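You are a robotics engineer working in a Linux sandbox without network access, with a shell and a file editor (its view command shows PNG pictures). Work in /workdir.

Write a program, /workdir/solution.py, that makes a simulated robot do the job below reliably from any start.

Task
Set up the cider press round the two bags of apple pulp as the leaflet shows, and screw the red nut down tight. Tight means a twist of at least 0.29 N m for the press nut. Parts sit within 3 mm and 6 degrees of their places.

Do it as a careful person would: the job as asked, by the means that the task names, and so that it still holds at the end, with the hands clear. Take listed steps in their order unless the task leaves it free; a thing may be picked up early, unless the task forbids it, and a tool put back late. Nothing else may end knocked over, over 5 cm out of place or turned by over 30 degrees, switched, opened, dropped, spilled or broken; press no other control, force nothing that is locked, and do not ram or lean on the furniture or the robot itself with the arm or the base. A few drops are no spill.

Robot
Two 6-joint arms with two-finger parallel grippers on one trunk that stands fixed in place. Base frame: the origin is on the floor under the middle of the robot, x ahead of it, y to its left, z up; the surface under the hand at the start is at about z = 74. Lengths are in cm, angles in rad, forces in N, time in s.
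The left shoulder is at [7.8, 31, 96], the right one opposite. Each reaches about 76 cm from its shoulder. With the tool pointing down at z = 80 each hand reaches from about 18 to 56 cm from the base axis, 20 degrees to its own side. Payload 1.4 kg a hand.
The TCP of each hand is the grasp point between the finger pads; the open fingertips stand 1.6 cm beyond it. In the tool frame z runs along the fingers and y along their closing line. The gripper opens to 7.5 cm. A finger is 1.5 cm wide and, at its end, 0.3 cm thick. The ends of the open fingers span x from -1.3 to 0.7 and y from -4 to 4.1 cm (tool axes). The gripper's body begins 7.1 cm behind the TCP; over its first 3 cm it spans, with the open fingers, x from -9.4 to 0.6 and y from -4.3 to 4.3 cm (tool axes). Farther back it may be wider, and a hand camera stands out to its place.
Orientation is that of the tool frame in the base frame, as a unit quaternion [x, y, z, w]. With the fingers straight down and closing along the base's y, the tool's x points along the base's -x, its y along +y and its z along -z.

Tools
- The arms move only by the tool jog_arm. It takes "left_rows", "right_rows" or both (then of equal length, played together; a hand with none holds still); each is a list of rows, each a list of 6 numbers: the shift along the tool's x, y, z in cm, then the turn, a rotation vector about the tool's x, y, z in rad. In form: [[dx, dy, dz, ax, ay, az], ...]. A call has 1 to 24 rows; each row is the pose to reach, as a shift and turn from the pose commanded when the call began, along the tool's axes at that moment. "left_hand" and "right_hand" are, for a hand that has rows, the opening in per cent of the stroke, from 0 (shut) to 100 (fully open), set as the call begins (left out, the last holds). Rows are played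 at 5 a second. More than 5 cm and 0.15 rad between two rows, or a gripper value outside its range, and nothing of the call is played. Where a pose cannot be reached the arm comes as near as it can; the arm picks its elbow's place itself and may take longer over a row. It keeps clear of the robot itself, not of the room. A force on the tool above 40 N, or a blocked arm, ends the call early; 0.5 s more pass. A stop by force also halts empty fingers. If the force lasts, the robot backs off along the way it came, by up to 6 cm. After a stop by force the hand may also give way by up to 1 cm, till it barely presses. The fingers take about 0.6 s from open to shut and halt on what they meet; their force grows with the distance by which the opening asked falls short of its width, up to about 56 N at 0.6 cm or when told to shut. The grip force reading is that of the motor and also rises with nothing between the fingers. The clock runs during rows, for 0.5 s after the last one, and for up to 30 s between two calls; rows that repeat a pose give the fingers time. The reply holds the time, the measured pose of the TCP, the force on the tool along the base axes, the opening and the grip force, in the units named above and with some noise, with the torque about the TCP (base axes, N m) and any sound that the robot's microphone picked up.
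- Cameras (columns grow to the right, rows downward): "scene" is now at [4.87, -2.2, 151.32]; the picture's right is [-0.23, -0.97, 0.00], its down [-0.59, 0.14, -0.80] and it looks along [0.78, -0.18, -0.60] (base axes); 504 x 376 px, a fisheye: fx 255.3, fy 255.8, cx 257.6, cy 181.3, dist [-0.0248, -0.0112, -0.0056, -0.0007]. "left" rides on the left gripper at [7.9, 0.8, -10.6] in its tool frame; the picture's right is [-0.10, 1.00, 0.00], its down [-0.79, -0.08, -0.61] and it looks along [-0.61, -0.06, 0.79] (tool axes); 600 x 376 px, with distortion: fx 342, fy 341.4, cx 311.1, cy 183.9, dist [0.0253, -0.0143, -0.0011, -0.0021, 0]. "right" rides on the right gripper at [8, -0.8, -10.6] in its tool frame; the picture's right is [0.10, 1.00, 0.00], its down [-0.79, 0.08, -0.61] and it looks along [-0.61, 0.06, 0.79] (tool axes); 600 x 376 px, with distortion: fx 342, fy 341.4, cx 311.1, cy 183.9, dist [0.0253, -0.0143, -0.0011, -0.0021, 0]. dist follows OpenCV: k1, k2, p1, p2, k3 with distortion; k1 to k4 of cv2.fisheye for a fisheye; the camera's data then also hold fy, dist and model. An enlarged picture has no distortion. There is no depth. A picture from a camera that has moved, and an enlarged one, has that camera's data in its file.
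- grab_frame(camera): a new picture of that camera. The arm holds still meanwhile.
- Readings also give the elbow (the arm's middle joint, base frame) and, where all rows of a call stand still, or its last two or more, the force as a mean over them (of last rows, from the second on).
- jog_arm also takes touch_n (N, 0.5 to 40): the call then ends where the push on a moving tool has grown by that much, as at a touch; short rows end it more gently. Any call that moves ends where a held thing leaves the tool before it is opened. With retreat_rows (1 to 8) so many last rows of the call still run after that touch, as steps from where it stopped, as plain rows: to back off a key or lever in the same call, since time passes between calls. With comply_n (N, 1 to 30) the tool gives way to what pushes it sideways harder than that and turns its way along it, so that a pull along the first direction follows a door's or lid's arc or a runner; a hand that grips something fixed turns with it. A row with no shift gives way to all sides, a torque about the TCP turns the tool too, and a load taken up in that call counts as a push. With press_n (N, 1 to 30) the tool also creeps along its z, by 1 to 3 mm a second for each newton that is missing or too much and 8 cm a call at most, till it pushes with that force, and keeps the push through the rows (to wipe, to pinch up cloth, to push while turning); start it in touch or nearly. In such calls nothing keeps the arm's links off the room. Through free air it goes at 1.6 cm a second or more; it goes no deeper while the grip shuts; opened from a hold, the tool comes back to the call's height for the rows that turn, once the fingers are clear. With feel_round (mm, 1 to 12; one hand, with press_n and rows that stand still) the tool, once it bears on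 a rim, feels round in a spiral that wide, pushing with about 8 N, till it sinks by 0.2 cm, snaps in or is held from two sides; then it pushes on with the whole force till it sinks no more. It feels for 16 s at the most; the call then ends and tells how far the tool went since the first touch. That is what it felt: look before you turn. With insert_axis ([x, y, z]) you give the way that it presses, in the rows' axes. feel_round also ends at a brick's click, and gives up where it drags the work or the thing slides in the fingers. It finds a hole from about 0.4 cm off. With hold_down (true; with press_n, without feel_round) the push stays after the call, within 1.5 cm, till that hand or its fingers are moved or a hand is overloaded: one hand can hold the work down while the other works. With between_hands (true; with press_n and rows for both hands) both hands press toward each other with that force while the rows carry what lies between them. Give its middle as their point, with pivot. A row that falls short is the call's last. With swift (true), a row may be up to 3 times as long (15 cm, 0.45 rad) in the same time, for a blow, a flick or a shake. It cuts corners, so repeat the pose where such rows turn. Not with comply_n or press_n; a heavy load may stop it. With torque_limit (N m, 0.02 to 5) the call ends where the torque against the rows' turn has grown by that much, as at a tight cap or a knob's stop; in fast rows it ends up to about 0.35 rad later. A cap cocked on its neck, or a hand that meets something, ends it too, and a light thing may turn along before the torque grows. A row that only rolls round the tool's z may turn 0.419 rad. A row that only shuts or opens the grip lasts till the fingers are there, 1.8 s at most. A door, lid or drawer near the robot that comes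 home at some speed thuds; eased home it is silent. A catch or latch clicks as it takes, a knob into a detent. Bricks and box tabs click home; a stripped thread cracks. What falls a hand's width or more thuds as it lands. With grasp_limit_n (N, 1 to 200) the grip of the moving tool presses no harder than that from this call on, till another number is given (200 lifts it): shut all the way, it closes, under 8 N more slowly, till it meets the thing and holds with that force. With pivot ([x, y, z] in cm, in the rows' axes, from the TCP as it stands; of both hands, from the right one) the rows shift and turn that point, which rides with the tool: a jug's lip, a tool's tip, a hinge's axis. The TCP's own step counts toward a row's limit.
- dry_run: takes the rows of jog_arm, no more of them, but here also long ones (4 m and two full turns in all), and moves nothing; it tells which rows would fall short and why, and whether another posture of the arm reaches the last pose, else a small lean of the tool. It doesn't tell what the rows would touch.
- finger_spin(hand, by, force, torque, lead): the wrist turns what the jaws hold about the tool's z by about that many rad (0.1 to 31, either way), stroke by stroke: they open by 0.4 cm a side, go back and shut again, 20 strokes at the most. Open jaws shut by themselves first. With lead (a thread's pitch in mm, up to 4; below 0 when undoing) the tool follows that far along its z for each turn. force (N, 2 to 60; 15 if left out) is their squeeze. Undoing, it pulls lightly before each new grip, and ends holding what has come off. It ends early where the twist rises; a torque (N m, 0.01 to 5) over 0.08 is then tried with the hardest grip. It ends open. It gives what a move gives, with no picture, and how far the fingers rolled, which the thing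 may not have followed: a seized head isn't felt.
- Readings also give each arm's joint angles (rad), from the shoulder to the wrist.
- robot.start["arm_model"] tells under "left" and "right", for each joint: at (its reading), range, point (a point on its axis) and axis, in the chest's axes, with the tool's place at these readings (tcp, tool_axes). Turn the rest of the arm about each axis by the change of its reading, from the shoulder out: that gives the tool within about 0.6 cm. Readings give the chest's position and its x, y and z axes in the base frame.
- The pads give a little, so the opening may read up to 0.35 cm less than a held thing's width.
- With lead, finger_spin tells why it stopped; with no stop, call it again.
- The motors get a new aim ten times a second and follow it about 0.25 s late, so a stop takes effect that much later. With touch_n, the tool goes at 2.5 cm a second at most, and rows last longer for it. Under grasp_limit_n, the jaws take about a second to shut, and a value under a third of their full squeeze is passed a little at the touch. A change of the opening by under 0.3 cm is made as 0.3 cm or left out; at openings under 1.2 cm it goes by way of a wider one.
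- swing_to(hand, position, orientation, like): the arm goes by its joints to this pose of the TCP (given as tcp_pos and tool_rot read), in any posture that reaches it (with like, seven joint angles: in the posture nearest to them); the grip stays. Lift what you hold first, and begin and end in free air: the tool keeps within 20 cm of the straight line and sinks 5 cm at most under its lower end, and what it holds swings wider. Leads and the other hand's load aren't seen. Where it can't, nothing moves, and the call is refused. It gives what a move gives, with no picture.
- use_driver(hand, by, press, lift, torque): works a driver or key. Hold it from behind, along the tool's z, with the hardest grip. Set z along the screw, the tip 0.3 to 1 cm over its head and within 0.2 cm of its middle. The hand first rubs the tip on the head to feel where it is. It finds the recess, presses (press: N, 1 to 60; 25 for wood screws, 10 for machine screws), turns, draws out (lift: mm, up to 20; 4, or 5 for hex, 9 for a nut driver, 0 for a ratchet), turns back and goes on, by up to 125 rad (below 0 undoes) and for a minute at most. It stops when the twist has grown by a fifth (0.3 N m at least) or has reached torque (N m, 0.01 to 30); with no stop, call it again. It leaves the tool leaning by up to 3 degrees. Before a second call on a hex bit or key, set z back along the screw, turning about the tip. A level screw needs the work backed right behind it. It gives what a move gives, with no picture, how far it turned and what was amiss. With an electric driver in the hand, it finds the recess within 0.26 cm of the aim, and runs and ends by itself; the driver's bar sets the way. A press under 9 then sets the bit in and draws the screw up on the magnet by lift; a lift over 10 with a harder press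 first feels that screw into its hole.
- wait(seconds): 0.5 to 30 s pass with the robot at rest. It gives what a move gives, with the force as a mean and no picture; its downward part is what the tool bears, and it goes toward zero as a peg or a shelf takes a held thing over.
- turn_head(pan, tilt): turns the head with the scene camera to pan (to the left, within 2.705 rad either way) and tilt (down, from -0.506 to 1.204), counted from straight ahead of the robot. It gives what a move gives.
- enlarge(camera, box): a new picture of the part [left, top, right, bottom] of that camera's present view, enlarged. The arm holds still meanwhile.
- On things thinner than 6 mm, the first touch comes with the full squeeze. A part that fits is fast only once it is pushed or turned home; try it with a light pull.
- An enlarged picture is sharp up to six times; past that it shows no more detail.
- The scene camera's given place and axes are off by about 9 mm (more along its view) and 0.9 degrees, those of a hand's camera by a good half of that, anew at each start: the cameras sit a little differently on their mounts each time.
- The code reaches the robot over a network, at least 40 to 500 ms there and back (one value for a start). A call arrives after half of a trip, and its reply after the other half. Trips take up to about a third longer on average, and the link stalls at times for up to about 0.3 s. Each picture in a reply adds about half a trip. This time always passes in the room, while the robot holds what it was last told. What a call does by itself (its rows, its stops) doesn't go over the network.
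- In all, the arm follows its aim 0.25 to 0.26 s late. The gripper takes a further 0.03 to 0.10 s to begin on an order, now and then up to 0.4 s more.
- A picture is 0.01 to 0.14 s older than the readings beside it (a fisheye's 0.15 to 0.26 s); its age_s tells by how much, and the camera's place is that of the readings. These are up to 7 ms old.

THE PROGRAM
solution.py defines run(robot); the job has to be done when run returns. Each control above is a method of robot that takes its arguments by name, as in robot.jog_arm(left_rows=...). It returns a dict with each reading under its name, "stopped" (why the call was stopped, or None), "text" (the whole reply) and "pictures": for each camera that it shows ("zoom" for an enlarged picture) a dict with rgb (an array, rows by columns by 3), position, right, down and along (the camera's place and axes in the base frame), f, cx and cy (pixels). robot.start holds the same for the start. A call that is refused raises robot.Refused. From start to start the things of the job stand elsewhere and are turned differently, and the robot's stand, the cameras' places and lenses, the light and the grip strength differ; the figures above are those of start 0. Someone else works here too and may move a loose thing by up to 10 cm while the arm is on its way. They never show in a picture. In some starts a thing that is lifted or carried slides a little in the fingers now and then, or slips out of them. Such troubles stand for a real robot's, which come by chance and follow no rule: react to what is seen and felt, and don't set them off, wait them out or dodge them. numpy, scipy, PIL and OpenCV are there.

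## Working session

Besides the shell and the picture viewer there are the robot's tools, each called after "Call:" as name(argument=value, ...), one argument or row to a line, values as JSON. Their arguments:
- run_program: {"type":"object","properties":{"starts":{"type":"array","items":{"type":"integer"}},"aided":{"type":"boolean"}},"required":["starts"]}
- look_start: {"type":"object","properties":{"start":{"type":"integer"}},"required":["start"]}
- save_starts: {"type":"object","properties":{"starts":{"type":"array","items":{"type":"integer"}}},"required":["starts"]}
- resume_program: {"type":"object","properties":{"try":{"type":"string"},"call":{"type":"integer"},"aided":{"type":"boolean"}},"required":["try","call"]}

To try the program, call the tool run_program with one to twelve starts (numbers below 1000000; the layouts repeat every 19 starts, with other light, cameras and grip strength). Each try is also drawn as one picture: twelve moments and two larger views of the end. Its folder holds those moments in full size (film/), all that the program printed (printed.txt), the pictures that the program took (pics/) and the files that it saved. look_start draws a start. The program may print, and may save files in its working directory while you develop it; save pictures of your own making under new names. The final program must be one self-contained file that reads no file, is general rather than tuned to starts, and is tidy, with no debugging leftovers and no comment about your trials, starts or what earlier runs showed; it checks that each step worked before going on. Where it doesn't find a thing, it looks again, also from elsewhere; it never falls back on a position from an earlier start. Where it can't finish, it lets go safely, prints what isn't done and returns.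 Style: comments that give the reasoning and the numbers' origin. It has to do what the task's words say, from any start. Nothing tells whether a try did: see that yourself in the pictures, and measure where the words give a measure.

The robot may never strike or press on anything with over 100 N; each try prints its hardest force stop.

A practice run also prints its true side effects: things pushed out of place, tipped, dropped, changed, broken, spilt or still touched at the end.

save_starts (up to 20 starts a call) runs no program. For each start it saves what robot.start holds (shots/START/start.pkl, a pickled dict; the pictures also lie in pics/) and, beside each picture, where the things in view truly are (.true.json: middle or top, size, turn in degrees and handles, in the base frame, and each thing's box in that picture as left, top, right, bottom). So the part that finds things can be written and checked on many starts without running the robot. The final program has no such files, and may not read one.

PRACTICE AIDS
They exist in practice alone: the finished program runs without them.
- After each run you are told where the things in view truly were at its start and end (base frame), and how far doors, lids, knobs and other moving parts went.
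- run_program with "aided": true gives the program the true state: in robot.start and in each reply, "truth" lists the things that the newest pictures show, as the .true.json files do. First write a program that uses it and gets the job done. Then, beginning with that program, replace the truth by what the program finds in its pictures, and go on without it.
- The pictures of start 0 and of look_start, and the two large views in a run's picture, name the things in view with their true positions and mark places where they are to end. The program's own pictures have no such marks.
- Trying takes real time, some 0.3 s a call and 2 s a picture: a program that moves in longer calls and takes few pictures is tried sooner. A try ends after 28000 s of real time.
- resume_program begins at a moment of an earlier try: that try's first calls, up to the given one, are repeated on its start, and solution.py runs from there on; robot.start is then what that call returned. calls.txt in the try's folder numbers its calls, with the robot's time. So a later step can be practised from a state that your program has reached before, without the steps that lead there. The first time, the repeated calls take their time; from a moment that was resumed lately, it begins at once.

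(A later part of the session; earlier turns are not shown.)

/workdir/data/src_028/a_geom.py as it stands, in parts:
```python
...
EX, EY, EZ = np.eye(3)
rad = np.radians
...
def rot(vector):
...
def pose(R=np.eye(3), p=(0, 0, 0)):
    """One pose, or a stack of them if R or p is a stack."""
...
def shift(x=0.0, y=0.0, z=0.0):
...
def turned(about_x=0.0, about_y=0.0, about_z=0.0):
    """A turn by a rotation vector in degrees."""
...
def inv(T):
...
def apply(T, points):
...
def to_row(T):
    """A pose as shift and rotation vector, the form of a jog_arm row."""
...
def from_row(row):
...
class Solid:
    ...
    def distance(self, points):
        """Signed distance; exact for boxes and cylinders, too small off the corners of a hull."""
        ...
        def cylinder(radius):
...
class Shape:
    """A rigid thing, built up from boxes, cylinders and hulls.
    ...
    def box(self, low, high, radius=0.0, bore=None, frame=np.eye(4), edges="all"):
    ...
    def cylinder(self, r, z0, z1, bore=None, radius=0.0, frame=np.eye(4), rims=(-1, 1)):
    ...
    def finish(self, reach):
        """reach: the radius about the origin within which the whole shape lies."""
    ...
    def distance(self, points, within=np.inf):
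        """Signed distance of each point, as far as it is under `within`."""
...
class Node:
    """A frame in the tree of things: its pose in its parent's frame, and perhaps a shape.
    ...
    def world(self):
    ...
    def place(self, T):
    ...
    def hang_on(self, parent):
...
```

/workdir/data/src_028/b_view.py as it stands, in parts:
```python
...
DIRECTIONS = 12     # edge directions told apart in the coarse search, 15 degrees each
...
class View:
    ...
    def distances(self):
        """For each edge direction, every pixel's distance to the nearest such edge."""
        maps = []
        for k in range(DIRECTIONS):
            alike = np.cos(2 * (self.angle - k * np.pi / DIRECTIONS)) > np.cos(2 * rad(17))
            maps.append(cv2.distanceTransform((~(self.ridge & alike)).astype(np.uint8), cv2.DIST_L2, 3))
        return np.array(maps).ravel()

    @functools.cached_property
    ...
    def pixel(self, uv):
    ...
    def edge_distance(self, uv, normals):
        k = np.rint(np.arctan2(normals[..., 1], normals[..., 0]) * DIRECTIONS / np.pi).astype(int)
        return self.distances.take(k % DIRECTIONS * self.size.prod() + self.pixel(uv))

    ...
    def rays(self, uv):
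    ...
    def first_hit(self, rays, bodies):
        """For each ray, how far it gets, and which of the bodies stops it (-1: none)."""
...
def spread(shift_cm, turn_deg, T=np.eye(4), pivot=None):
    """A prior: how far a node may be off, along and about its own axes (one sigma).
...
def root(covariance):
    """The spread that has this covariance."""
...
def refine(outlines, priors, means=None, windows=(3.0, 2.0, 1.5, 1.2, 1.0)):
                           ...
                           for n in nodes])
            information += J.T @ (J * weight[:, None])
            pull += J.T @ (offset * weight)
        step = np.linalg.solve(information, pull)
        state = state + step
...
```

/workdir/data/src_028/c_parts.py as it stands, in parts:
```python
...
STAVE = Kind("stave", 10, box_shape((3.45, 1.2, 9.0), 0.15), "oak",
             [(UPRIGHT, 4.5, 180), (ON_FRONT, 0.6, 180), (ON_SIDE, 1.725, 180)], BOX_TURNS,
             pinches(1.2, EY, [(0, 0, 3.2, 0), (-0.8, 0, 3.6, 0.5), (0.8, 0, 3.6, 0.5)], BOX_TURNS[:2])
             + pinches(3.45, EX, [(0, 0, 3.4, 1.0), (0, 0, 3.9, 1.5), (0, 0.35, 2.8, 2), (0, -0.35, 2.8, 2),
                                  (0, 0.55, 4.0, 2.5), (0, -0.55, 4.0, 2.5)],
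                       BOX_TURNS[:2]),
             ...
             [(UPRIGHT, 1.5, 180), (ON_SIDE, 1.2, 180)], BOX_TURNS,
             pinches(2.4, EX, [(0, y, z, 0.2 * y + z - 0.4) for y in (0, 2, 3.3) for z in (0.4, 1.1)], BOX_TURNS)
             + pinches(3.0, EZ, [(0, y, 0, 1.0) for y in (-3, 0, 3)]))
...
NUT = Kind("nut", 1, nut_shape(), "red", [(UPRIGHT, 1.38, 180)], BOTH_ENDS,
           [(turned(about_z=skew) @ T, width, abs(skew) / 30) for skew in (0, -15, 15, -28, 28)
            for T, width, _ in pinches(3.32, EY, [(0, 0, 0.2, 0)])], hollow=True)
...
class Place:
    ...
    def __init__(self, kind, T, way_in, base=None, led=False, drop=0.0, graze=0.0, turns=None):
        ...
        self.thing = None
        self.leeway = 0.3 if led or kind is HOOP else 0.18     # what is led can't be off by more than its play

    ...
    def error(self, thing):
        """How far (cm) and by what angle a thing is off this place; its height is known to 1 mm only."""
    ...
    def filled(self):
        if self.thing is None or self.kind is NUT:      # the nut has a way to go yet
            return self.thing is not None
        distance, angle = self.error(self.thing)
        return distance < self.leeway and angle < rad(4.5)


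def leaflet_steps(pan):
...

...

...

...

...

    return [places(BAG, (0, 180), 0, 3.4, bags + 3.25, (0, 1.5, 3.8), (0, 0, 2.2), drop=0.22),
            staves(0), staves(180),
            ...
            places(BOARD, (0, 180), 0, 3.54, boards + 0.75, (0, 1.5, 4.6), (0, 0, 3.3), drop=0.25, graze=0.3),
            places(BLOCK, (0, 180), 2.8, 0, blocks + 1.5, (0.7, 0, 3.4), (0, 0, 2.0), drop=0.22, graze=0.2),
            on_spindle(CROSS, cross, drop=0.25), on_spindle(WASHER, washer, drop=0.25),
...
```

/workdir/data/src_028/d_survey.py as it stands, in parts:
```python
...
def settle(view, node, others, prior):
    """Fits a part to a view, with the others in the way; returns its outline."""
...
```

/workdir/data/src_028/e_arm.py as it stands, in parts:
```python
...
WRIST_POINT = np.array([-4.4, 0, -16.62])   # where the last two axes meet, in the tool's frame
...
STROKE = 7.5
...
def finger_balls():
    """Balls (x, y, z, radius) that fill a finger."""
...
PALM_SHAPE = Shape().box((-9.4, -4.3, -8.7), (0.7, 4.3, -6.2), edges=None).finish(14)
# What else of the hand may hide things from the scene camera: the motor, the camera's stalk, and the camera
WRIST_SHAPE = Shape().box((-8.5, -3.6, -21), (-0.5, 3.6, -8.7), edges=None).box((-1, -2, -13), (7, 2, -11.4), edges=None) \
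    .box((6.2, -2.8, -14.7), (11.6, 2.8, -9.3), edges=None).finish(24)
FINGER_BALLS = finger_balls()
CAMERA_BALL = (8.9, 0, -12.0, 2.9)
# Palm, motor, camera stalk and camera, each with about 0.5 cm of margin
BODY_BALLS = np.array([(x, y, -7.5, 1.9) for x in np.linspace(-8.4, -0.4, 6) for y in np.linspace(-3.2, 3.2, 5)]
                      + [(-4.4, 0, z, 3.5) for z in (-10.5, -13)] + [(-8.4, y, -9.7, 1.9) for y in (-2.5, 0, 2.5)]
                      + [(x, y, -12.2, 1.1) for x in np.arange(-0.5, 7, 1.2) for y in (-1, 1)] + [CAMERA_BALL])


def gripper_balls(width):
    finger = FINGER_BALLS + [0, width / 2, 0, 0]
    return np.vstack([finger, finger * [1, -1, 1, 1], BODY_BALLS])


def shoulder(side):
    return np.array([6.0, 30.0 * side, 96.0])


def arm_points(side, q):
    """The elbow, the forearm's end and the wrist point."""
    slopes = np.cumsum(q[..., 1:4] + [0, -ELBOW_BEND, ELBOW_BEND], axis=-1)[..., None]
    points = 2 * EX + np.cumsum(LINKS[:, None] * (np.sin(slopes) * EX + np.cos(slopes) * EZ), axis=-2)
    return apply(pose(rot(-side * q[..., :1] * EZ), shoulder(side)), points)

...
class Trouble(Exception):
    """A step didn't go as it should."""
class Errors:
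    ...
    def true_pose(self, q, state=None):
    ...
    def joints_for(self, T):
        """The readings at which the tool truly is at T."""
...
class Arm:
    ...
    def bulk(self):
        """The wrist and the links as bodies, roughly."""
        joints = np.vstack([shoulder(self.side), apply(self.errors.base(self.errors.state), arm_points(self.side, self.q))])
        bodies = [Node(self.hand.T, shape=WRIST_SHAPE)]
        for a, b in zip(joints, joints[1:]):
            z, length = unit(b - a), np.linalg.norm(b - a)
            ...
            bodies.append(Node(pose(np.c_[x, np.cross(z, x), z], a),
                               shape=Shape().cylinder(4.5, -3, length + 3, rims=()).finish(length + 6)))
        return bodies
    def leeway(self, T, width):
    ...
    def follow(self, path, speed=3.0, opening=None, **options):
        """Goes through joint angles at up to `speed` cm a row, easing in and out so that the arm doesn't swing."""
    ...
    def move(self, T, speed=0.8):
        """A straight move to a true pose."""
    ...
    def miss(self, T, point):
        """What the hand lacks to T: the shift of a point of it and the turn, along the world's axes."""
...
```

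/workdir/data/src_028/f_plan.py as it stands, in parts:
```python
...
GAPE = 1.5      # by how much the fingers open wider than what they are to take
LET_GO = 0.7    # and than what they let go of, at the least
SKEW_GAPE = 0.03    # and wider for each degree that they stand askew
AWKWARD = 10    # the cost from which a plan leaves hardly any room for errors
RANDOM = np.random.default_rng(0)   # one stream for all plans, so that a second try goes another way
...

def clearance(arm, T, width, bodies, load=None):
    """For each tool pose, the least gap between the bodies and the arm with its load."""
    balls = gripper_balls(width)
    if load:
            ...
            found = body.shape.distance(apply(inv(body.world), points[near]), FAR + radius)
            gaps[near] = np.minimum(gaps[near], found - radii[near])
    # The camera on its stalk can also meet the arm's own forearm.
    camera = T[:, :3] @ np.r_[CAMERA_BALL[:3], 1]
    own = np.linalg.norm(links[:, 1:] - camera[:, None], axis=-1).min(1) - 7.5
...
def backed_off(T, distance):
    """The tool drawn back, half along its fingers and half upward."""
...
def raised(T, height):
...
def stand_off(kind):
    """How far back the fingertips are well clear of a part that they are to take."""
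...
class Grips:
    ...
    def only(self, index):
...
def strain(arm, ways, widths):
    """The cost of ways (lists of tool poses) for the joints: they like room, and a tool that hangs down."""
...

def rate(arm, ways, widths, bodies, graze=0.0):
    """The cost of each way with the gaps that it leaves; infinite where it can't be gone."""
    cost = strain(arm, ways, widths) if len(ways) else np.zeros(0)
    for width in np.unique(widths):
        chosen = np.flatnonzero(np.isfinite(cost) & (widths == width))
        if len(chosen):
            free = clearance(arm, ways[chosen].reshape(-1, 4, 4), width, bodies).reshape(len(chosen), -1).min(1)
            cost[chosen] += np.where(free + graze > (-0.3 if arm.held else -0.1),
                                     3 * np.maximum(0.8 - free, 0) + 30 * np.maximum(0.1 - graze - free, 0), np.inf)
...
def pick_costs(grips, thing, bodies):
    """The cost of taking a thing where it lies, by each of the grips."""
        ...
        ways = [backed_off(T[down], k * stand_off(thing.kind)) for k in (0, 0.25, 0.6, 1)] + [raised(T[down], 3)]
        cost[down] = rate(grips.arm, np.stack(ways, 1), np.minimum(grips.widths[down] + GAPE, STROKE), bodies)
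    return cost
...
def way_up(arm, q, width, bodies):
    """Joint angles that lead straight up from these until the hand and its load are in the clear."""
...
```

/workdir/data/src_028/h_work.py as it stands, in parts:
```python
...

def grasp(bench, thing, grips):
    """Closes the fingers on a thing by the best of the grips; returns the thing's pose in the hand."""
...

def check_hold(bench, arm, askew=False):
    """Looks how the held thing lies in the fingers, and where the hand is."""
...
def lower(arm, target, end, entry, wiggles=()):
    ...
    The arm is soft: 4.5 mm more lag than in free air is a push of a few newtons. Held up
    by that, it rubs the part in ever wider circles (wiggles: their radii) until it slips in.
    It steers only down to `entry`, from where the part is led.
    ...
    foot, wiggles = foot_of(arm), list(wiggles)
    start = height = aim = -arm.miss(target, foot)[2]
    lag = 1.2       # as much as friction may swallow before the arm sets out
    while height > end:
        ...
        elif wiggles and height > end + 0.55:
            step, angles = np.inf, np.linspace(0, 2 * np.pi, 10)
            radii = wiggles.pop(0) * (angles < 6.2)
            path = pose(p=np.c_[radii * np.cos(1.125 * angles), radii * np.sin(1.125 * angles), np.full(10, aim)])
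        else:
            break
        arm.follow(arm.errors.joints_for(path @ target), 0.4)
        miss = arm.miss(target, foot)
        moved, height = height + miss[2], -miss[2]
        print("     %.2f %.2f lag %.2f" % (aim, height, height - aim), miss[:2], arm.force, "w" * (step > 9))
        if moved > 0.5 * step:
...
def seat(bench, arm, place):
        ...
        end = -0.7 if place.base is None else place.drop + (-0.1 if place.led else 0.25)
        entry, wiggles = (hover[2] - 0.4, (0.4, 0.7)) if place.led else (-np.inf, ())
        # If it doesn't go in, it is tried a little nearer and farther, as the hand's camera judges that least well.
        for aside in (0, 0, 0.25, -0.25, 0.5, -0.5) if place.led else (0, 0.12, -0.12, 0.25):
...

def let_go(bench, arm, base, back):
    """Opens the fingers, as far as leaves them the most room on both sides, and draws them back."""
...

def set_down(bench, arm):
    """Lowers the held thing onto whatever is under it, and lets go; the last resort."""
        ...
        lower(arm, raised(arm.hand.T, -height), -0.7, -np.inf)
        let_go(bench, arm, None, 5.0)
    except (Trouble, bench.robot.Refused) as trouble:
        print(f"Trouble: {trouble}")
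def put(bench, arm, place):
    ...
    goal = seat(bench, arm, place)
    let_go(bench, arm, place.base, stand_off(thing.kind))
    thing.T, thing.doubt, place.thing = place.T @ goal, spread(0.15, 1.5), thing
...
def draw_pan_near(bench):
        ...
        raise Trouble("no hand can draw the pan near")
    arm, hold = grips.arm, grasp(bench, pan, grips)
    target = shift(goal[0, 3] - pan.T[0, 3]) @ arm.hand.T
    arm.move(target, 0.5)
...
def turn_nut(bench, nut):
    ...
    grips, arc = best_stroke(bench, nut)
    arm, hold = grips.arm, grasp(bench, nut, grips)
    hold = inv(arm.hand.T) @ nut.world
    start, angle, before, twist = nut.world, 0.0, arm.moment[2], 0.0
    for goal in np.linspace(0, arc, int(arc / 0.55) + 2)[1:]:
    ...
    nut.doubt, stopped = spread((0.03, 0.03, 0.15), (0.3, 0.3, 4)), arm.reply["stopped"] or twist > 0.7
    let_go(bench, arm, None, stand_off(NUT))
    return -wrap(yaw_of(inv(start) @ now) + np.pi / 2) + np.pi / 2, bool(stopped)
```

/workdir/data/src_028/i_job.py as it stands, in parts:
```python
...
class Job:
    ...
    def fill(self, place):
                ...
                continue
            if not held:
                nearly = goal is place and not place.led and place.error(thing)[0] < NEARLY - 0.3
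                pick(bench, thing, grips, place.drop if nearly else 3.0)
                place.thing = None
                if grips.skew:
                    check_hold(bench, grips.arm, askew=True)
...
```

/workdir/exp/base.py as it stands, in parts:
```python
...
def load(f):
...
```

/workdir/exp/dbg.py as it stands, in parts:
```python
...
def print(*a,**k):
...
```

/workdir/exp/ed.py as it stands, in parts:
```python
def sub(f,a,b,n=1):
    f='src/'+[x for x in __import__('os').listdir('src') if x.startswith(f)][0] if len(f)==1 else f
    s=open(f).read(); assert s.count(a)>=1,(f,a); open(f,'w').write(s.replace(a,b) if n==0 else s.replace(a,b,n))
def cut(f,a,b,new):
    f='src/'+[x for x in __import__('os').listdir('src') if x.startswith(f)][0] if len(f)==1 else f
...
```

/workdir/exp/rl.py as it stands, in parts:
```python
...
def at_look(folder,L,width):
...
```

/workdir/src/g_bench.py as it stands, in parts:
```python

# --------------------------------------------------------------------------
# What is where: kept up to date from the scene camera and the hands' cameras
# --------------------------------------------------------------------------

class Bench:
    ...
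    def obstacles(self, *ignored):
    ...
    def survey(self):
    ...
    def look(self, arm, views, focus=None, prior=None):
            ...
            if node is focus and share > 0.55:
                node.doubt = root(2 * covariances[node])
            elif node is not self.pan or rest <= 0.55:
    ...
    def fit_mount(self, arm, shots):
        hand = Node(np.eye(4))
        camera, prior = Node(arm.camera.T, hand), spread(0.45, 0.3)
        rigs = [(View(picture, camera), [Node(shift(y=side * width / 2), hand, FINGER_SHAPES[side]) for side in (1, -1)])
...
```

View /tmp/m.png

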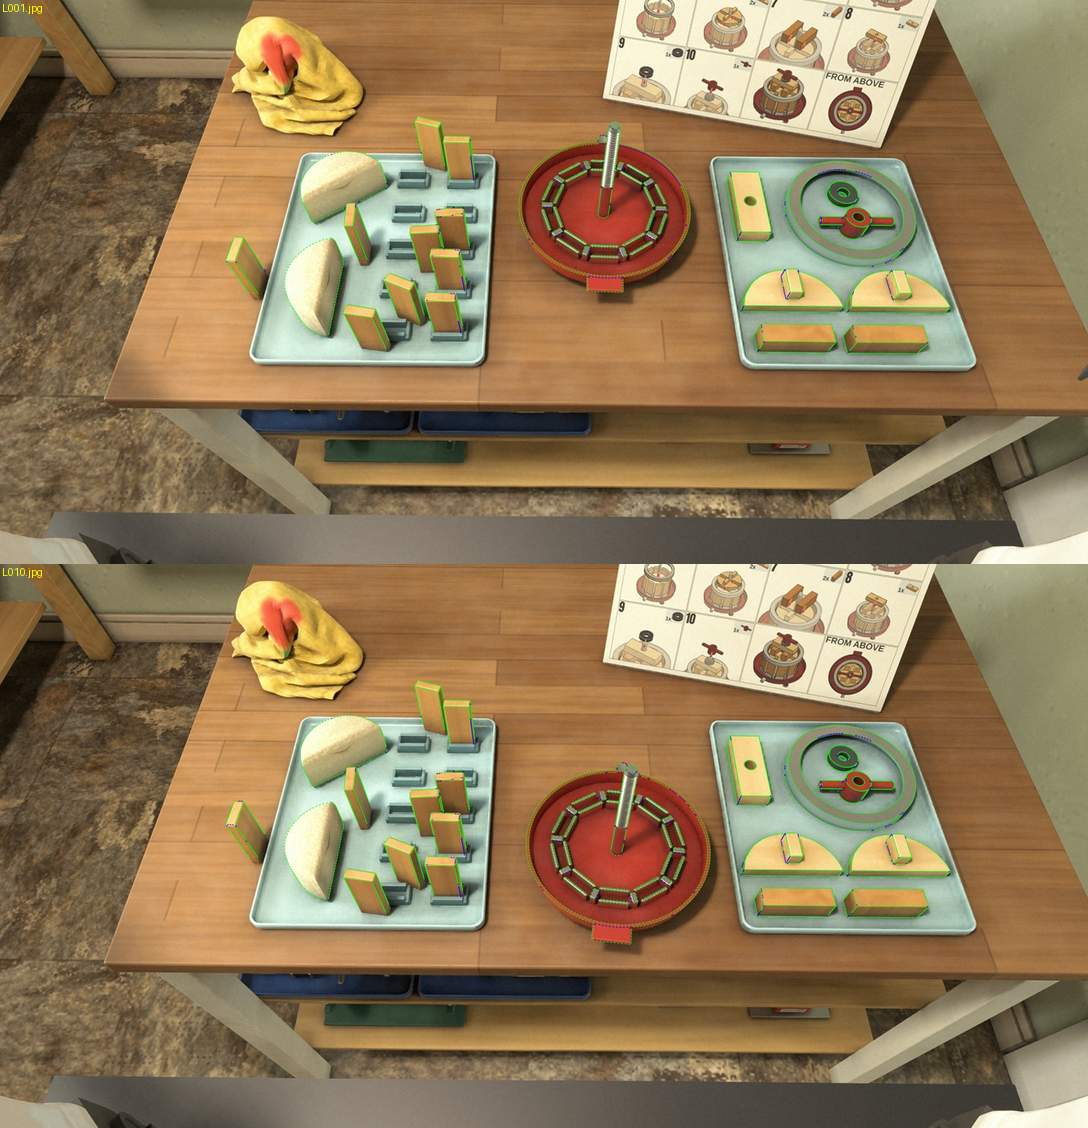

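```bash
cd /workdir; export OMP_NUM_THREADS=1 OPENBLAS_NUM_THREADS=1; cat exp/st.py exp/rl.py; ls runs/028_start62/pics | sed -n 40,64p | tr '\n' ' '; ls runs/028_start62/film | head -30 | tr '\n' ' '
```

```text
# offline: load a state of a run, with the last panorama before it
import glob,types,sys,os
for f in sorted(glob.glob('src/*.py'))+['dev.py']: exec(open(f).read())
import io,zlib
class _Robot: pass
_Job=Job
_s=open('exp/dbg.py').read(); exec(_s[_s.index('def _load'):_s.index('_recover=')])
def state(path):
    job=_load(open(path,'rb').read(),None); b=job.bench; folder=os.path.dirname(path); call=int(path[-8:-4])
    L=[l.split() for l in open(folder+'/calls.txt') if l[0].isdigit()]; k=sum(l[3]=='enlarge' for l in L if int(l[0])<=call+14)//8-1
    if k>=0: b.view=View(run_pano(folder,k),b.eye); b.panorama=lambda:b.view
    return job,b
def why(b,p):
    t=b.loose(p.kind); B=b.obstacles(); G=[all_grips(a,p.kind) for a in b.arms]
    return 'NO[put %s pick %s]'%(np.round([g.plus(put_costs(g,p,B).min(0)).cost for g in G],1),[(x.T[:2,3].round(),np.round([g.plus(pick_costs(g,x,B)).cost for g in G],1),len(b.ground().spots(x))) for x in t])
exec(open('exp/st.py').read())
import re
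def pics_by_call(folder):
    calls=[int(l.split()[0]) for l in open(folder+'/calls.txt') if l[0].isdigit() and l.split()[3] in ('grab_frame','enlarge')]
    fs=sorted((f for f in glob.glob(folder+'/pics/*.png') if '/000_' not in f),key=lambda f:int(os.path.basename(f).split('_')[0]))
    return dict(zip(calls,fs))
def at_look(folder,L,width):
    """The bench (as at the last state before it) with the hand where it was for this look."""
    call=int(re.search(r'  L%d c(\d+)'%L,open(folder+'/log.txt').read()).group(1))
    st=max(f for f in glob.glob(folder+'/state*.bin') if int(f[-8:-4])<=call)
    job=_load(open(st,'rb').read(),None); b=job.bench; F=pics_by_call(folder)
    fs=[F[call-1],F[call]] if 'zoom' in F[call] else [F[call]]; name=fs[0].split('_')[-1][:-4]
    arm=b.arms[name=='right']; P=pic(fs[0]); read=camera_pose(P)@inv(arm.mount)
    r=dict(arm.reply); r[name+'_tool_rot']=Rotation.from_matrix(read[:3,:3]).as_quat(); r[name+'_tcp_pos']=read[:3,3]; r[name+'_gripper_width']=width; arm.take_in(r)
    return job,b,arm,[View(P,arm.camera)]+[View(pic(f),b.eye) for f in fs[1:]]
072_zoom.png 073_zoom.json 073_zoom.png 074_zoom.json 074_zoom.png 075_zoom.json 075_zoom.png 076_zoom.json 076_zoom.png 077_zoom.json 077_zoom.png 078_zoom.json 078_zoom.png 079_zoom.json 079_zoom.png 085_left.json 085_left.png 087_left.json 087_left.png 1000_right.json 1000_right.png 1001_zoom.json 1001_zoom.png 1015_right.json 1015_right.png 00_0s.png 01_88s.png 02_192s.png 03_332s.png 04_518s.png 05_796s.png 06_1242s.png 07_1542s.png 08_1898s.png 09_2334s.png 10_2872s.png 11_3268s.png 
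```

```bash
cd /workdir; export OMP_NUM_THREADS=1 OPENBLAS_NUM_THREADS=1; python3 mont.py /tmp/m.png 2 1 runs/028_start62/film/02_192s.png runs/028_start62/pics/085_left.png;  cat > /tmp/a.py <<'E'
exec(open('exp/rl.py').read())
np.set_printoptions(precision=2,suppress=True,linewidth=190)
job,b,arm,views=at_look('runs/028_start62',11,5.8)
st=min(b.loose(STAVE),key=lambda t:np.linalg.norm(t.T[:2,3]-[46.9,35.9]))
print(st.T[:3,3],arm.hand.T, arm.q, arm.rest)
q=arm.q.copy()
up,down=(way_up(arm,e,7.5,b.obstacles()) for e in (arm.rest,q))
print(len(up),len(down))
for k in np.linspace(0,1,21):
    qq=up[-1]+(down[-1]-up[-1])*k
    T=arm.errors.true_pose(qq)
    B=gripper_balls(7.5); P=apply(T,B[:,:3]); d=st.shape.distance(apply(inv(st.T),P))-B[:,3]
    print('%.2f'%k,T[:3,3],'%.2f'%d.min(),B[d.argmin()])
E
python3 /tmp/a.py
```

```text
[47.62 35.94 78.9 ] [[ 0.43 -0.85  0.32 59.71]
 [-0.69 -0.53 -0.49 31.56]
 [ 0.59 -0.   -0.81 84.45]
 [ 0.    0.    0.    1.  ]] [-0.26  0.9   1.31  0.7   0.98  1.9 ] [-0.81  0.02  1.72  1.4   1.57 -0.03]
1 4
0.00 [ 22.7   47.58 100.35] 26.63 [-0.48 -3.9   1.45  0.15]
0.05 [24.82 47.49 99.81] 24.73 [-0.48 -3.9   1.45  0.15]
0.10 [26.96 47.31 99.26] 22.89 [-0.48 -3.9   1.45  0.15]
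0.15 [29.12 47.05 98.71] 21.10 [ 0.49 -3.9   1.45  0.15]
0.20 [31.27 46.7  98.15] 19.32 [ 0.49 -3.9   1.45  0.15]
0.25 [33.42 46.28 97.59] 17.67 [ 0.49 -3.9   1.45  0.15]
0.30 [35.56 45.78 97.03] 16.16 [ 0.49 -3.9   1.45  0.15]
0.35 [37.67 45.19 96.46] 14.83 [ 0.49 -3.9   1.45  0.15]
0.40 [39.75 44.54 95.88] 13.72 [ 0.49 -3.9   1.45  0.15]
0.45 [41.79 43.8  95.3 ] 12.86 [ 0.49 -3.9   1.45  0.15]
0.50 [43.79 43.   94.7 ] 11.92 [0.49 3.9  1.45 0.15]
0.55 [45.73 42.12 94.09] 10.09 [0.49 3.9  1.45 0.15]
0.60 [47.61 41.18 93.46] 8.53 [0.49 3.9  1.45 0.15]
0.65 [49.42 40.17 92.81] 7.39 [0.17 3.9  1.45 0.15]
0.70 [51.15 39.1  92.13] 6.42 [-0.48  3.9   1.45  0.15]
0.75 [52.81 37.98 91.43] 5.60 [-0.48  3.9   1.45  0.15]
0.80 [54.38 36.79 90.7 ] 5.28 [-0.48  3.9   1.45  0.15]
0.85 [55.86 35.56 89.95] 5.29 [-1.92  4.06 -0.2   0.36]
0.90 [57.24 34.27 89.15] 4.75 [-4.73  4.7  -3.2   0.9 ]
0.95 [58.53 32.94 88.32] 3.63 [-8.45  4.99 -5.2   1.36]
1.00 [59.71 31.56 87.45] 2.14 [-8.45  4.99 -5.2   1.36]
```

View /tmp/m.png

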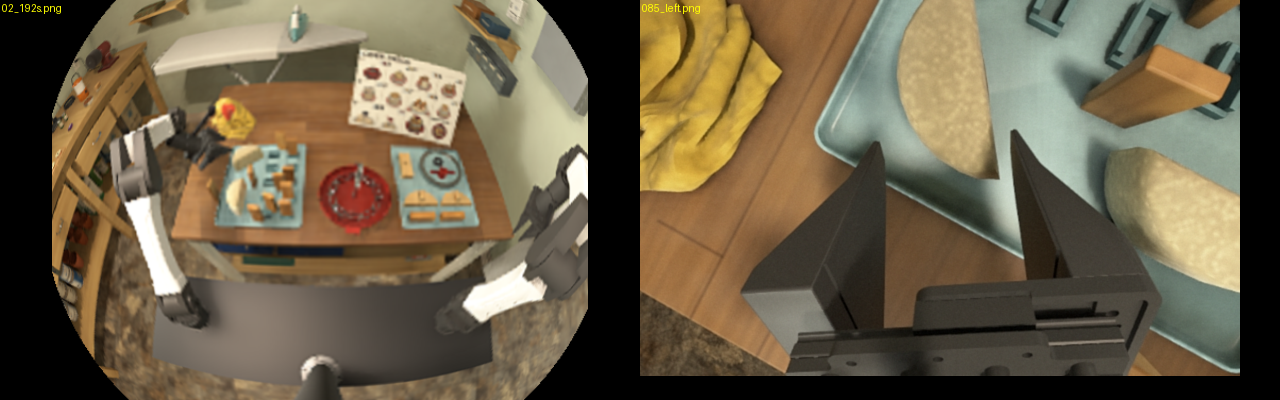

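```bash
cd /workdir; export OMP_NUM_THREADS=1 OPENBLAS_NUM_THREADS=1; cat >> /tmp/a.py <<'E'
T0=arm.hand.T
for back in np.arange(-2,5.6,0.5):
    T=backed_off(T0,-back)
    B=gripper_balls(5.8); P=apply(T,B[:,:3]); d=st.shape.distance(apply(inv(st.T),P))-B[:,3]
    print('%.2f'%(5.5-back),T[:3,3],'%.2f'%d.min(),B[d.argmin()], apply(inv(st.T),P)[d.argmin()])
E
python3 /tmp/a.py | tail -16; grep -n "L11 \|L12 \|c7[0-9]" runs/028_start62/log.txt | head; grep -n -B25 -A6 "c801\|c80[0-9]\|c79[0-9]" runs/028_start60/log.txt | grep -v "^[0-9]*-     " | cut -c1-190 | head -60
```

```text
7.50 [59.38 32.08 86.35] 1.73 [-8.45  4.14 -5.2   1.36] [2.84 2.45 6.7 ]
7.00 [59.46 31.95 85.88] 1.37 [-8.45  4.14 -5.2   1.36] [2.93 2.33 6.22]
6.50 [59.55 31.82 85.4 ] 1.06 [-8.45  4.14 -5.2   1.36] [3.02 2.2  5.75]
6.00 [59.63 31.69 84.92] 0.81 [-8.45  4.14 -5.2   1.36] [3.11 2.08 5.27]
5.50 [59.71 31.56 84.45] 0.67 [-8.45  4.14 -5.2   1.36] [3.2  1.95 4.8 ]
5.00 [59.8  31.43 83.97] 0.64 [-8.45  4.14 -5.2   1.36] [3.29 1.83 4.32]
4.50 [59.88 31.3  83.5 ] 0.64 [-8.45  4.14 -5.2   1.36] [3.38 1.7  3.85]
4.00 [59.96 31.17 83.02] 0.59 [-7.6   4.14 -6.2   1.43] [3.53 1.49 4.68]
3.50 [60.04 31.04 82.55] 0.60 [-8.67  4.14 -6.2   1.43] [3.11 2.08 3.57]
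3.00 [60.13 30.91 82.07] 0.58 [-8.67  4.14 -6.2   1.43] [3.2  1.95 3.1 ]
2.50 [60.21 30.78 81.59] 0.56 [-8.67  4.14 -6.2   1.43] [3.29 1.83 2.62]
2.00 [60.29 30.65 81.12] 0.56 [-8.67  4.14 -6.2   1.43] [3.38 1.7  2.15]
1.50 [60.38 30.52 80.64] 0.58 [-8.67  4.14 -6.2   1.43] [3.47 1.58 1.67]
1.00 [60.46 30.4  80.17] 0.60 [-8.67  4.14 -6.2   1.43] [3.56 1.45 1.2 ]
0.50 [60.54 30.27 79.69] 0.63 [-8.67  4.14 -6.2   1.43] [3.65 1.33 0.72]
0.00 [60.63 30.14 79.22] 0.68 [-8.67  4.14 -6.2   1.43] [3.74 1.2  0.24]
18:  L11 c69 t197 l 1.00 0.98 hand [ 0.2  -0.03  0.06 -0.05  0.02 -0.08] bag [-0.21 -0.14 -0.06  0.01 -0.01  3.92] [0.11 0.13 0.16]
19:  L12 c71 t200 l 1.00 0.89 hand [0.03 0.05 0.02 0.02 0.05 0.03] bag [-0.02  0.03 -0.03  0.01  0.   -0.03] [0.09 0.11 0.13]
280:  L78 c716 t1370 l 0.83 0.78 hand [ 0.03 -0.04  0.06 -0.09  0.04  0.13] stave [ 0.02  0.01  0.04  0.48 -0.65  0.1 ] [0.05 0.02 0.07]
285:  L79 c720 t1389 l 0.56 0.56 hand [-0.06  0.21  0.09 -0.11 -0.07 -0.  ] stave [ 1.38  0.77 -0.69  5.07 -6.9   5.1 ] [0.14 0.23 0.16]
286:  L80 c722 t1392 l 1.00 1.00 hand [ 0.08  0.01  0.16  0.03 -0.01  0.02] stave [ 0.08  0.58 -0.41 -2.23  0.08  0.98] [0.12 0.16 0.12]
288:  L81 c732 t1410 l 0.81 0.77 hand [-0.    0.   -0.09 -0.15  0.08  0.01] stave [ 0.   -0.16 -0.17 -0.93  0.04 -0.13] [0.01 0.03 0.03]
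289:  L82 c736 t1415 l 0.81 0.77 hand [ 0.02 -0.02 -0.04 -0.02  0.01 -0.05] stave [-0.01 -0.05 -0.01 -0.63 -0.   -0.68] [0.01 0.03 0.02]
303:  L83 c757 t1445 l 0.77 0.84 hand [-0.06 -0.16  0.07  0.15 -0.    0.  ] stave [ 0.01 -0.05 -0.05  0.13  0.13 -1.24] [0.04 0.02 0.04]
308:  L84 c760 t1455 l 0.73 0.73 hand [-0.18 -0.04 -0.01  0.01 -0.14  0.01] stave [ 0.37  0.33 -0.3  -0.02  0.02 -0.13] [0.13 0.22 0.14]
309:  L85 c762 t1458 l 0.81 0.81 hand [ 0.1  -0.02  0.07  0.02  0.05 -0.02] stave [ 0.04  0.09  0.27  0.01 -0.04  0.31] [0.11 0.17 0.11]
315-   lower -> 1.92 (end -0.10 entry 1.57) [ 0.05 -0.14 -1.92 -0.51  0.53  0.66] [-3.  -0.5 17.3]
316-  L72 c768 t1471 l 0.88 0.83 hand [ 0.01  0.02 -0.03  0.01 -0.03  0.06] stave [ 0.03 -0.01  0.   -0.17  0.12 -0.06] [0.13 0.01 0.1 ]
327-   lower -> 1.89 (end -0.10 entry 1.57) [-0.41  0.22 -1.89  0.13  1.92  0.48] [-0.3 -0.2 13.6]
328-Trouble: the stave doesn't go down into its place
329-== recover 787
330:  L73 c798 survey 20 things 2s pan [46.87  2.15] -94.8 weak []
331-plan stave left 9.6 9.6 0 [19.95 46.   94.8 ] -> [45.25  9.08 81.8 ] True
332:  L74 c806 t1540 l 0.71 0.79 hand [-0.12  0.03  0.12 -0.06  0.07 -0.12] stave [0.04 0.   0.03 0.14 0.09 0.15] [0.13 0.02 0.1 ]
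333-  L75 c810 t1546 l 0.76 0.80 hand [-0.04  0.06 -0.06  0.04 -0.03 -0.1 ] stave [-0.19  0.01  0.02  0.3   4.84  0.31] [0.11 0.02 0.11]
```

```bash
cd /workdir; export OMP_NUM_THREADS=1 OPENBLAS_NUM_THREADS=1; cat > /tmp/e1.py <<'E'
exec(open('exp/ed.py').read())
# A memory
sub('b','''        """For each edge direction, every pixel's distance to the nearest such edge."""
        maps = []
        for k in range(DIRECTIONS):
            alike = np.cos(2 * (self.angle - k * np.pi / DIRECTIONS)) > np.cos(2 * rad(17))
            maps.append(cv2.distanceTransform((~(self.ridge & alike)).astype(np.uint8), cv2.DIST_L2, 3))
        return np.array(maps).ravel()
''','''        """For each edge direction, every pixel's distance to the nearest such edge, in quarter pixels."""
        maps = []
        for k in range(DIRECTIONS):
            alike = np.cos(2 * (self.angle - k * np.pi / DIRECTIONS)) > np.cos(2 * rad(17))
            distance = cv2.distanceTransform((~(self.ridge & alike)).astype(np.uint8), cv2.DIST_L2, 3)
            maps.append(np.rint(4 * np.minimum(distance, 63)).astype(np.uint8))
        return np.array(maps).ravel()
''')
sub('b','''return self.distances.take(k % DIRECTIONS * self.size.prod() + self.pixel(uv))''',
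'''return self.distances.take(k % DIRECTIONS * self.size.prod() + self.pixel(uv)).astype(np.float32) / 4''')
# C swell
sub('b','''            information += J.T @ (J * weight[:, None])
            pull += J.T @ (offset * weight)
''','''            # Blur and glare swell or shrink a whole outline by about 0.5 px; that must not pass for nearness.
            swell = weight * o.silhouette
            weighted = J * weight[:, None] - np.outer(swell, swell @ J) / (swell.sum() + 1 / 0.5 ** 2)
            information += weighted.T @ J
            pull += weighted.T @ offset
''')
# B shapes
cut('e','# What else of the hand may hide','def shoulder','''FINGER_BALLS = finger_balls()
CAMERA_MIDDLE = np.array([8.9, 0.9, -12.0])     # on the left hand; the right one is its mirror image
# Palm, motor and camera stalk, each with about 0.5 cm of margin, and the camera
BODY_BALLS = np.array([(x, y, -7.5, 1.9) for x in np.linspace(-8.4, -0.4, 6) for y in np.linspace(-3.2, 3.2, 5)]
                      + [(-4.4, 0, z, 3.5) for z in (-10.5, -13)] + [(-8.4, y, -9.7, 1.9) for y in (-2.5, 0, 2.5)]
                      + [(x, 0.06 * (x + 4.4), -12.2, 1.35) for x in np.arange(-0.5, 7, 1.0)] + [(*CAMERA_MIDDLE, 2.2)])


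def wrist_shape(side):
    """What else of a hand may hide things from the scene camera: the motor, the camera's stalk and the camera."""
    s = Shape().cylinder(3.1, -19.5, -8.4, frame=shift(WRIST_POINT[0]), rims=())
    s.box((0, -0.7, -13), (12.5, 0.7, -11.5), frame=shift(WRIST_POINT[0]) @ turned(about_z=3.3 * side), edges=None)
    return s.box((-1.25,) * 3, (1.25,) * 3, frame=shift(*CAMERA_MIDDLE * [1, side, 1]) @ turned(0, -37.5, 0),
                 edges=None).finish(24)


def gripper_balls(side, width):
    finger = FINGER_BALLS + [0, width / 2, 0, 0]
    return np.vstack([finger, finger * [1, -1, 1, 1], BODY_BALLS * [1, side, 1, 1]])


''')
sub('e','''        bodies = [Node(self.hand.T, shape=WRIST_SHAPE)]
        for a, b in zip(joints, joints[1:]):''','''        bodies = [Node(self.hand.T, shape=wrist_shape(self.side))]
        for a, b, radius in zip(joints, joints[1:], (4.5, 4.5, 3.3)):''')
sub('e','Shape().cylinder(4.5, -3, length + 3, rims=())','Shape().cylinder(radius, -3, length + 3, rims=())')
sub('f','balls = gripper_balls(width)','balls = gripper_balls(arm.side, width)')
sub('f','camera = T[:, :3] @ np.r_[CAMERA_BALL[:3], 1]','camera = T[:, :3] @ np.r_[CAMERA_MIDDLE * [1, arm.side, 1], 1]')
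sub('g','spread(0.45, 0.3)','spread((0.4, 0.4, 0.9), 0.3)')
sub('g','node.doubt = root(2 * covariances[node])','node.doubt = root(covariances[node] + np.diag(np.repeat([0.025, rad(0.3)], 3) ** 2))')
E
python3 /tmp/e1.py; cat > /tmp/a.py <<'E'
exec(open('exp/rl.py').read())
import re
def draw(view,bodies):
    uv=np.dstack(np.meshgrid(*(np.arange(0,n,2.0) for n in view.size))).reshape(-1,2)
    hit=view.first_hit(view.rays(uv),bodies)[1].reshape(-1,(view.size[0]+1)//2)>=0
    m=cv2.resize(hit.astype(np.uint8),tuple(view.size),interpolation=cv2.INTER_NEAREST)
    im=view.rgb.copy(); im[cv2.morphologyEx(m,cv2.MORPH_GRADIENT,np.ones((2,2)))>0]=(0,255,255); return cv2.resize(im,(400,400))
ims=[]
for f,L in (('028_start60',78),('028_start60',74),('028_start62',24),('028_start62',30),('028_start62',13),('028_start62',34)):
    job,b,arm,views=at_look('runs/'+f,L,1.2 if '60' in f or L==34 else 4.4)
    if len(views)>1: ims.append(draw(views[1],arm.bulk()+arm.parts))
cv2.imwrite('/tmp/m.png',np.vstack([np.hstack(ims[:3]),np.hstack((ims[3:]+ims)[:3])])[...,::-1])
E
python3 /tmp/a.py
```

```text
(no output)
```

View /tmp/m.png

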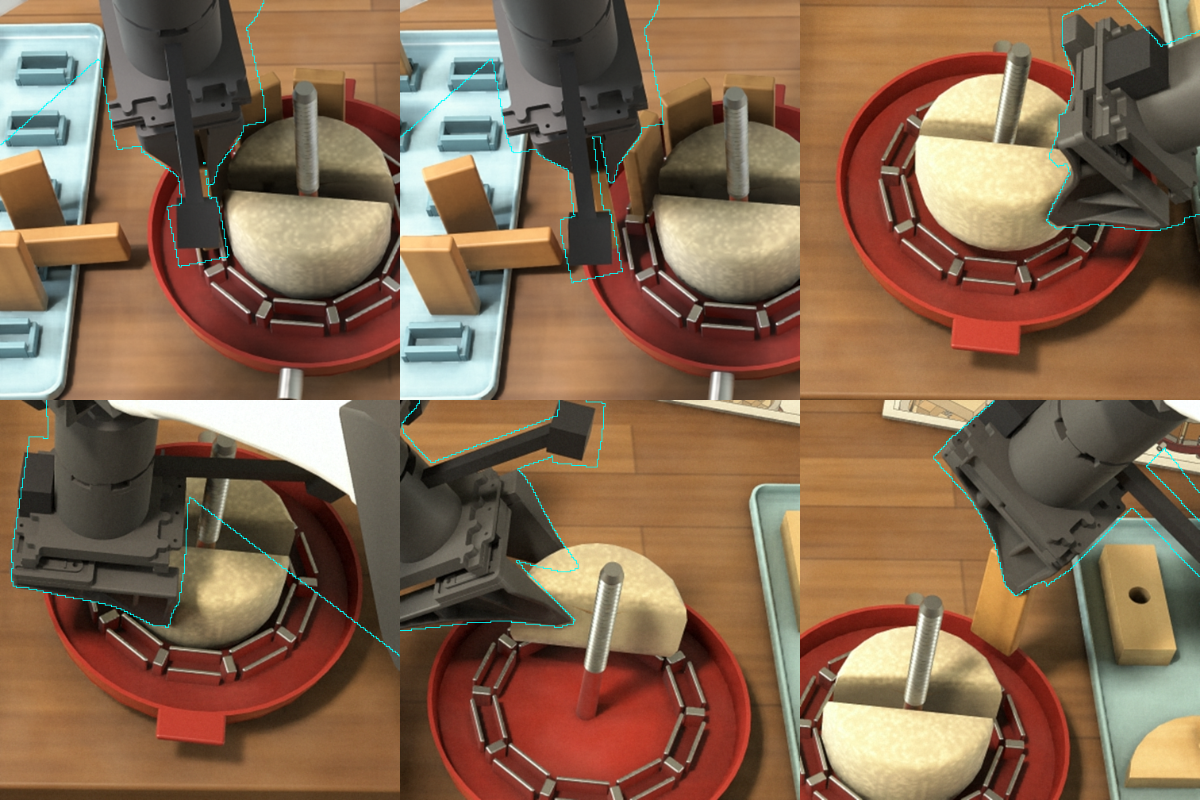

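```bash
cd /workdir; export OMP_NUM_THREADS=1 OPENBLAS_NUM_THREADS=1; cat > /tmp/e2.py <<'E'
exec(open('exp/ed.py').read())
sub('e','for a, b, radius in zip(joints, joints[1:], (4.5, 4.5, 3.3)):','for a, b in zip(joints, joints[1:]):')
sub('e','Shape().cylinder(radius, -3, length + 3, rims=())','Shape().cylinder(3.0, -3, length + 3, rims=())')
# J: shy of loose things
sub('f','''def clearance(arm, T, width, bodies, load=None):
    """For each tool pose, the least gap between the bodies and the arm with its load."""''',
'''def clearance(arm, T, width, bodies, load=None, shy=()):
    """For each tool pose, the least gap between the bodies and the arm with its load.

    shy: bodies that are less well known or topple at a touch; narrow gaps to them count as half as wide.
    """''')
sub('f','''            gaps[near] = np.minimum(gaps[near], found - radii[near])
''','''            found -= radii[near]
            gaps[near] = np.minimum(gaps[near], found - (body in shy) * (found / 2).clip(0, 0.8))
''')
sub('f','''def rate(arm, ways, widths, bodies, graze=0.0):
    """The cost of each way with the gaps that it leaves; infinite where it can't be gone."""
    cost = strain(arm, ways, widths) if len(ways) else np.zeros(0)
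''','''def rate(arm, ways, widths, bodies, graze=0.0, target=None):
    """The cost of each way with the gaps that it leaves; infinite where it can't be gone."""
    cost = strain(arm, ways, widths) if len(ways) else np.zeros(0)
    shy = [body for body in bodies if body.kind is STAVE and body.parent is None and body is not target]
''')
sub('f','''            free = clearance(arm, ways[chosen].reshape(-1, 4, 4), width, bodies).reshape(len(chosen), -1).min(1)
''','''            free = clearance(arm, ways[chosen].reshape(-1, 4, 4), width, bodies, shy=shy)
            free = free.reshape(len(chosen), -1).min(1)
''')
sub('f','''        cost[down] = rate(grips.arm, np.stack(ways, 1), np.minimum(grips.widths[down] + GAPE, STROKE), bodies)''',
'''        openings = np.minimum(grips.widths[down] + GAPE, STROKE)
        cost[down] = rate(grips.arm, np.stack(ways, 1), openings, bodies, target=thing)''')
sub('f','< -0.25','< -LEVEL',0)
sub('f','AWKWARD = 10 ','LEVEL = 0.15        # the fingers point down at least this much (the sine), or the hand would lie on the table\nAWKWARD = 10 ')
# grasp: plan again if the look shows that the grip has become too tight
cut('h','def grasp(','def check_hold','''def approach(bench, thing, grips):
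    """Brings the open fingers close before a thing, and finds it from there.

    Tells whether the grip is still about as good as planned, now that the thing's pose is better known.
    """
    arm, kind, grip = grips.arm, thing.kind, grips.only([0])
    planned = pick_costs(grip, thing, bench.obstacles())[0]

    def target(back):
        return backed_off(thing.world @ grip.T[0], back)

    arm.intent = target(0)
    bench.travel(arm, arm.errors.joints_for(target(stand_off(kind))), min(grip.widths[0] + GAPE, STROKE))
    for back, extra in ((stand_off(kind), 0.3), (2.0, 0.08)):
        arm.move(target(back))
        arm.settle(target(back), 0.25)
        prior = np.c_[thing.doubt, spread((extra, extra, 0), (0, 0, 10 * extra), thing.world)]
        if bench.look(arm, bench.grab(arm), thing, prior)[0] < 0.55:
            bench.phantoms.append(thing.world)
            thing.quality = 0.0
            raise Trouble(f"the {kind.name} isn't where it was seen")
        thing.quality = 1.0
        if back > 2 and pick_costs(grip, thing, bench.obstacles())[0] > planned + 4:
            return False
    return True


def grasp(bench, thing, grips):
    """Closes the fingers on the thing that they have approached; returns its pose in the hand."""
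    arm, grip, width = grips.arm, grips.T[0], grips.widths[0]
    bench.changed = True
    for back, within in ((0.5, 0.15), (0.0, 0.1)):
        arm.move(backed_off(thing.world @ grip, back), 0.5)
        arm.settle(backed_off(thing.world @ grip, back), within, tries=3)
    hold = inv(arm.hand.T) @ thing.world
    arm.grip(0)
    if not -0.6 - SKEW_GAPE * grips.skew < arm.width - width < 0.6:
        thing.quality = 0.0
        arm.grip(min(width + GAPE, STROKE))
        withdraw(arm, stand_off(thing.kind))
        raise Trouble(f"the fingers didn't close on the {thing.kind.name}")
    # The pads square the part up and centre it; along their faces it stays as it was.
    return from_row(to_row(hold @ grip) * [1, 0, 1, 0, 1, 0]) @ inv(grip)


def pick(bench, thing, grips, lift=3.0):
    """Takes a thing and lifts it."""
    arm = grips.arm
    thing.T = grasp(bench, thing, grips)
    thing.parent, thing.doubt, arm.held = arm.hand, None, thing
    arm.move(raised(arm.hand.T, lift), 0.6)


def withdraw(arm, distance):
    """Draws the open fingers back, slowly at first, as far as the joints allow."""
    way = np.array([backed_off(arm.hand.T, back) for back in np.linspace(0, distance, 7)])
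    room = arm.leeway(way, arm.width)
    way = way[np.cumprod(room >= min(room[0] - 0.01, 0)) > 0]
    arm.move(way[:3][-1], 0.4)
    if len(way) > 3:
        arm.move(way[-1])
    arm.intent = None


''')
cut('h','def let_go(','def set_down','''def let_go(bench, arm, thing):
    """Opens the fingers so far that they have as much room outside as they have to the thing."""
    # The command is eased to where the hand is, or the arm would spring when the fingers open.
    arm.follow([arm.q], 0.4)
    way = np.array([backed_off(arm.hand.T, distance) for distance in (0, 0.75, 1.5, 3.0)])
    openings = np.minimum(arm.width + LET_GO + np.arange(0, 1.5, 0.2), STROKE)
    inside, outside = (np.array([clearance(arm, way, opening, bodies).min() for opening in openings])
                       for bodies in ([thing], bench.obstacles(thing)))
    arm.grip(openings[np.argmax(np.minimum(inside, np.minimum.accumulate(outside)) - 0.1 * openings)])
    if arm.held:
        thing.hang_on(None)
        thing.doubt, arm.held = spread(0.15, 1.5), None


''')
sub('h','''        let_go(bench, arm, None, 5.0)
    except''','''        let_go(bench, arm, arm.held)
        withdraw(arm, 5.0)
    except''')
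cut('h','''    let_go(bench, arm, place.base, stand_off''','''

# ------------''','''    let_go(bench, arm, thing)
    thing.T, thing.parent, place.thing = place.T @ goal, place.base, thing
    withdraw(arm, stand_off(thing.kind))
    views = bench.grab(arm, thing)
    for prior in (spread((0.2, 0.2, 0.15), (1, 1, 2), thing.world), spread(0.7, 7)):
        if bench.look(arm, views, thing, prior)[0] > 0.6:
            return
    bench.things.remove(thing)      # the survey looks for it
    place.thing = None
    raise Trouble(f"the {thing.kind.name} didn't stay where it was put")
''')
sub('h','''    arm, hold = grips.arm, grasp(bench, pan, grips)
''','''    if not approach(bench, pan, grips):
        return
    arm, hold = grips.arm, grasp(bench, pan, grips)
''')
sub('h','''    let_go(bench, arm, None, 5.0)
    bench.survey()''','''    let_go(bench, arm, pan)
    withdraw(arm, 5.0)
    bench.survey()''')
sub('h','''    arm, hold = grips.arm, grasp(bench, nut, grips)
    hold = inv(arm.hand.T) @ nut.world
''','''    if not approach(bench, nut, grips):
        return 0.0, False
    grasp(bench, nut, grips)
    arm, hold = grips.arm, inv(grips.arm.hand.T) @ nut.world
''')
sub('h','''    let_go(bench, arm, None, stand_off(NUT))
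''','''    let_go(bench, arm, nut)
    withdraw(arm, stand_off(NUT))
''')
sub('i','''            if not held:
                nearly''','''            if not held:
                if not approach(bench, thing, grips):
                    continue
                nearly''')
sub('i','''                pick(bench, thing, grips, place.drop if nearly else 3.0)
                place.thing = None
''','''                pick(bench, thing, grips, place.drop if nearly else 3.0)
''')
# D wiggles
sub('h','''    by that, it rubs the part in ever wider circles (wiggles: their radii) until it slips in.''',
'''    by that, it rubs the part in ever wider circles (wiggles: each one's middle and radius) until it slips in.''')
sub('h','''            step, angles = np.inf, np.linspace(0, 2 * np.pi, 10)
            radii = wiggles.pop(0) * (angles < 6.2)
            path = pose(p=np.c_[radii * np.cos(1.125 * angles), radii * np.sin(1.125 * angles), np.full(10, aim)])
''','''            step, (middle, radius) = np.inf, wiggles.pop(0)
            arm.trim[:2] += 0.5 * miss[:2]
            circle = middle + radius * rot(np.outer(np.linspace(0, 2 * np.pi, 9), EZ))[:, 0]
            path = shift(z=aim) @ pose(p=np.r_[circle, np.zeros((1, 3))])
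''')
sub('h','''    start = height = aim = -arm.miss(target, foot)[2]
''','''    miss = arm.miss(target, foot)
    start = height = aim = -miss[2]
''')
sub('h','''        entry, wiggles = (hover[2] - 0.4, (0.4, 0.7)) if place.led else (-np.inf, ())
''','''        # The wider circle lies towards the side that the part came from, so that a stave doesn't shove a bag.
        outward = place.world[:3, :3] @ (np.array(first) * [0.1, 0.1, 0])
        entry, wiggles = (hover[2] - 0.4, ((0, 0.4), (outward, 0.7))) if place.led else (-np.inf, ())
''')
# E blocks, F filled
sub('c','for y in (0, 2, 3.3) for z in (0.4, 1.1)]','for y in (0, 2, 3.3) for z in (0.4, 1.1, 1.45)]')
sub('c','drop=0.22, graze=0.2)','drop=0.22)')
sub('c','else 0.18 ','else 0.15 ')
sub('c','''        if self.thing is None or self.kind is NUT:      # the nut has a way to go yet
            return self.thing is not None
        distance, angle = self.error(self.thing)
        return distance < self.leeway and angle < rad(4.5)''','''        if self.thing is None or self.thing.parent is not self.base:
            return False
        distance, angle = self.error(self.thing)
        return self.kind is NUT or (distance < self.leeway and angle < rad(4.5))    # the nut has a way to go yet''')
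E
python3 /tmp/e2.py; grep -n "place.thing" src/*
```

```text
src/h_work.py:208:    thing.T, thing.parent, place.thing = place.T @ goal, place.base, thing
src/h_work.py:215:    place.thing = None
src/i_job.py:63:            if place.thing:
src/i_job.py:64:                distance, angle = place.error(place.thing)
src/i_job.py:70:            things = held or [place.thing] * bool(place.thing) or bench.loose(place.kind)
```

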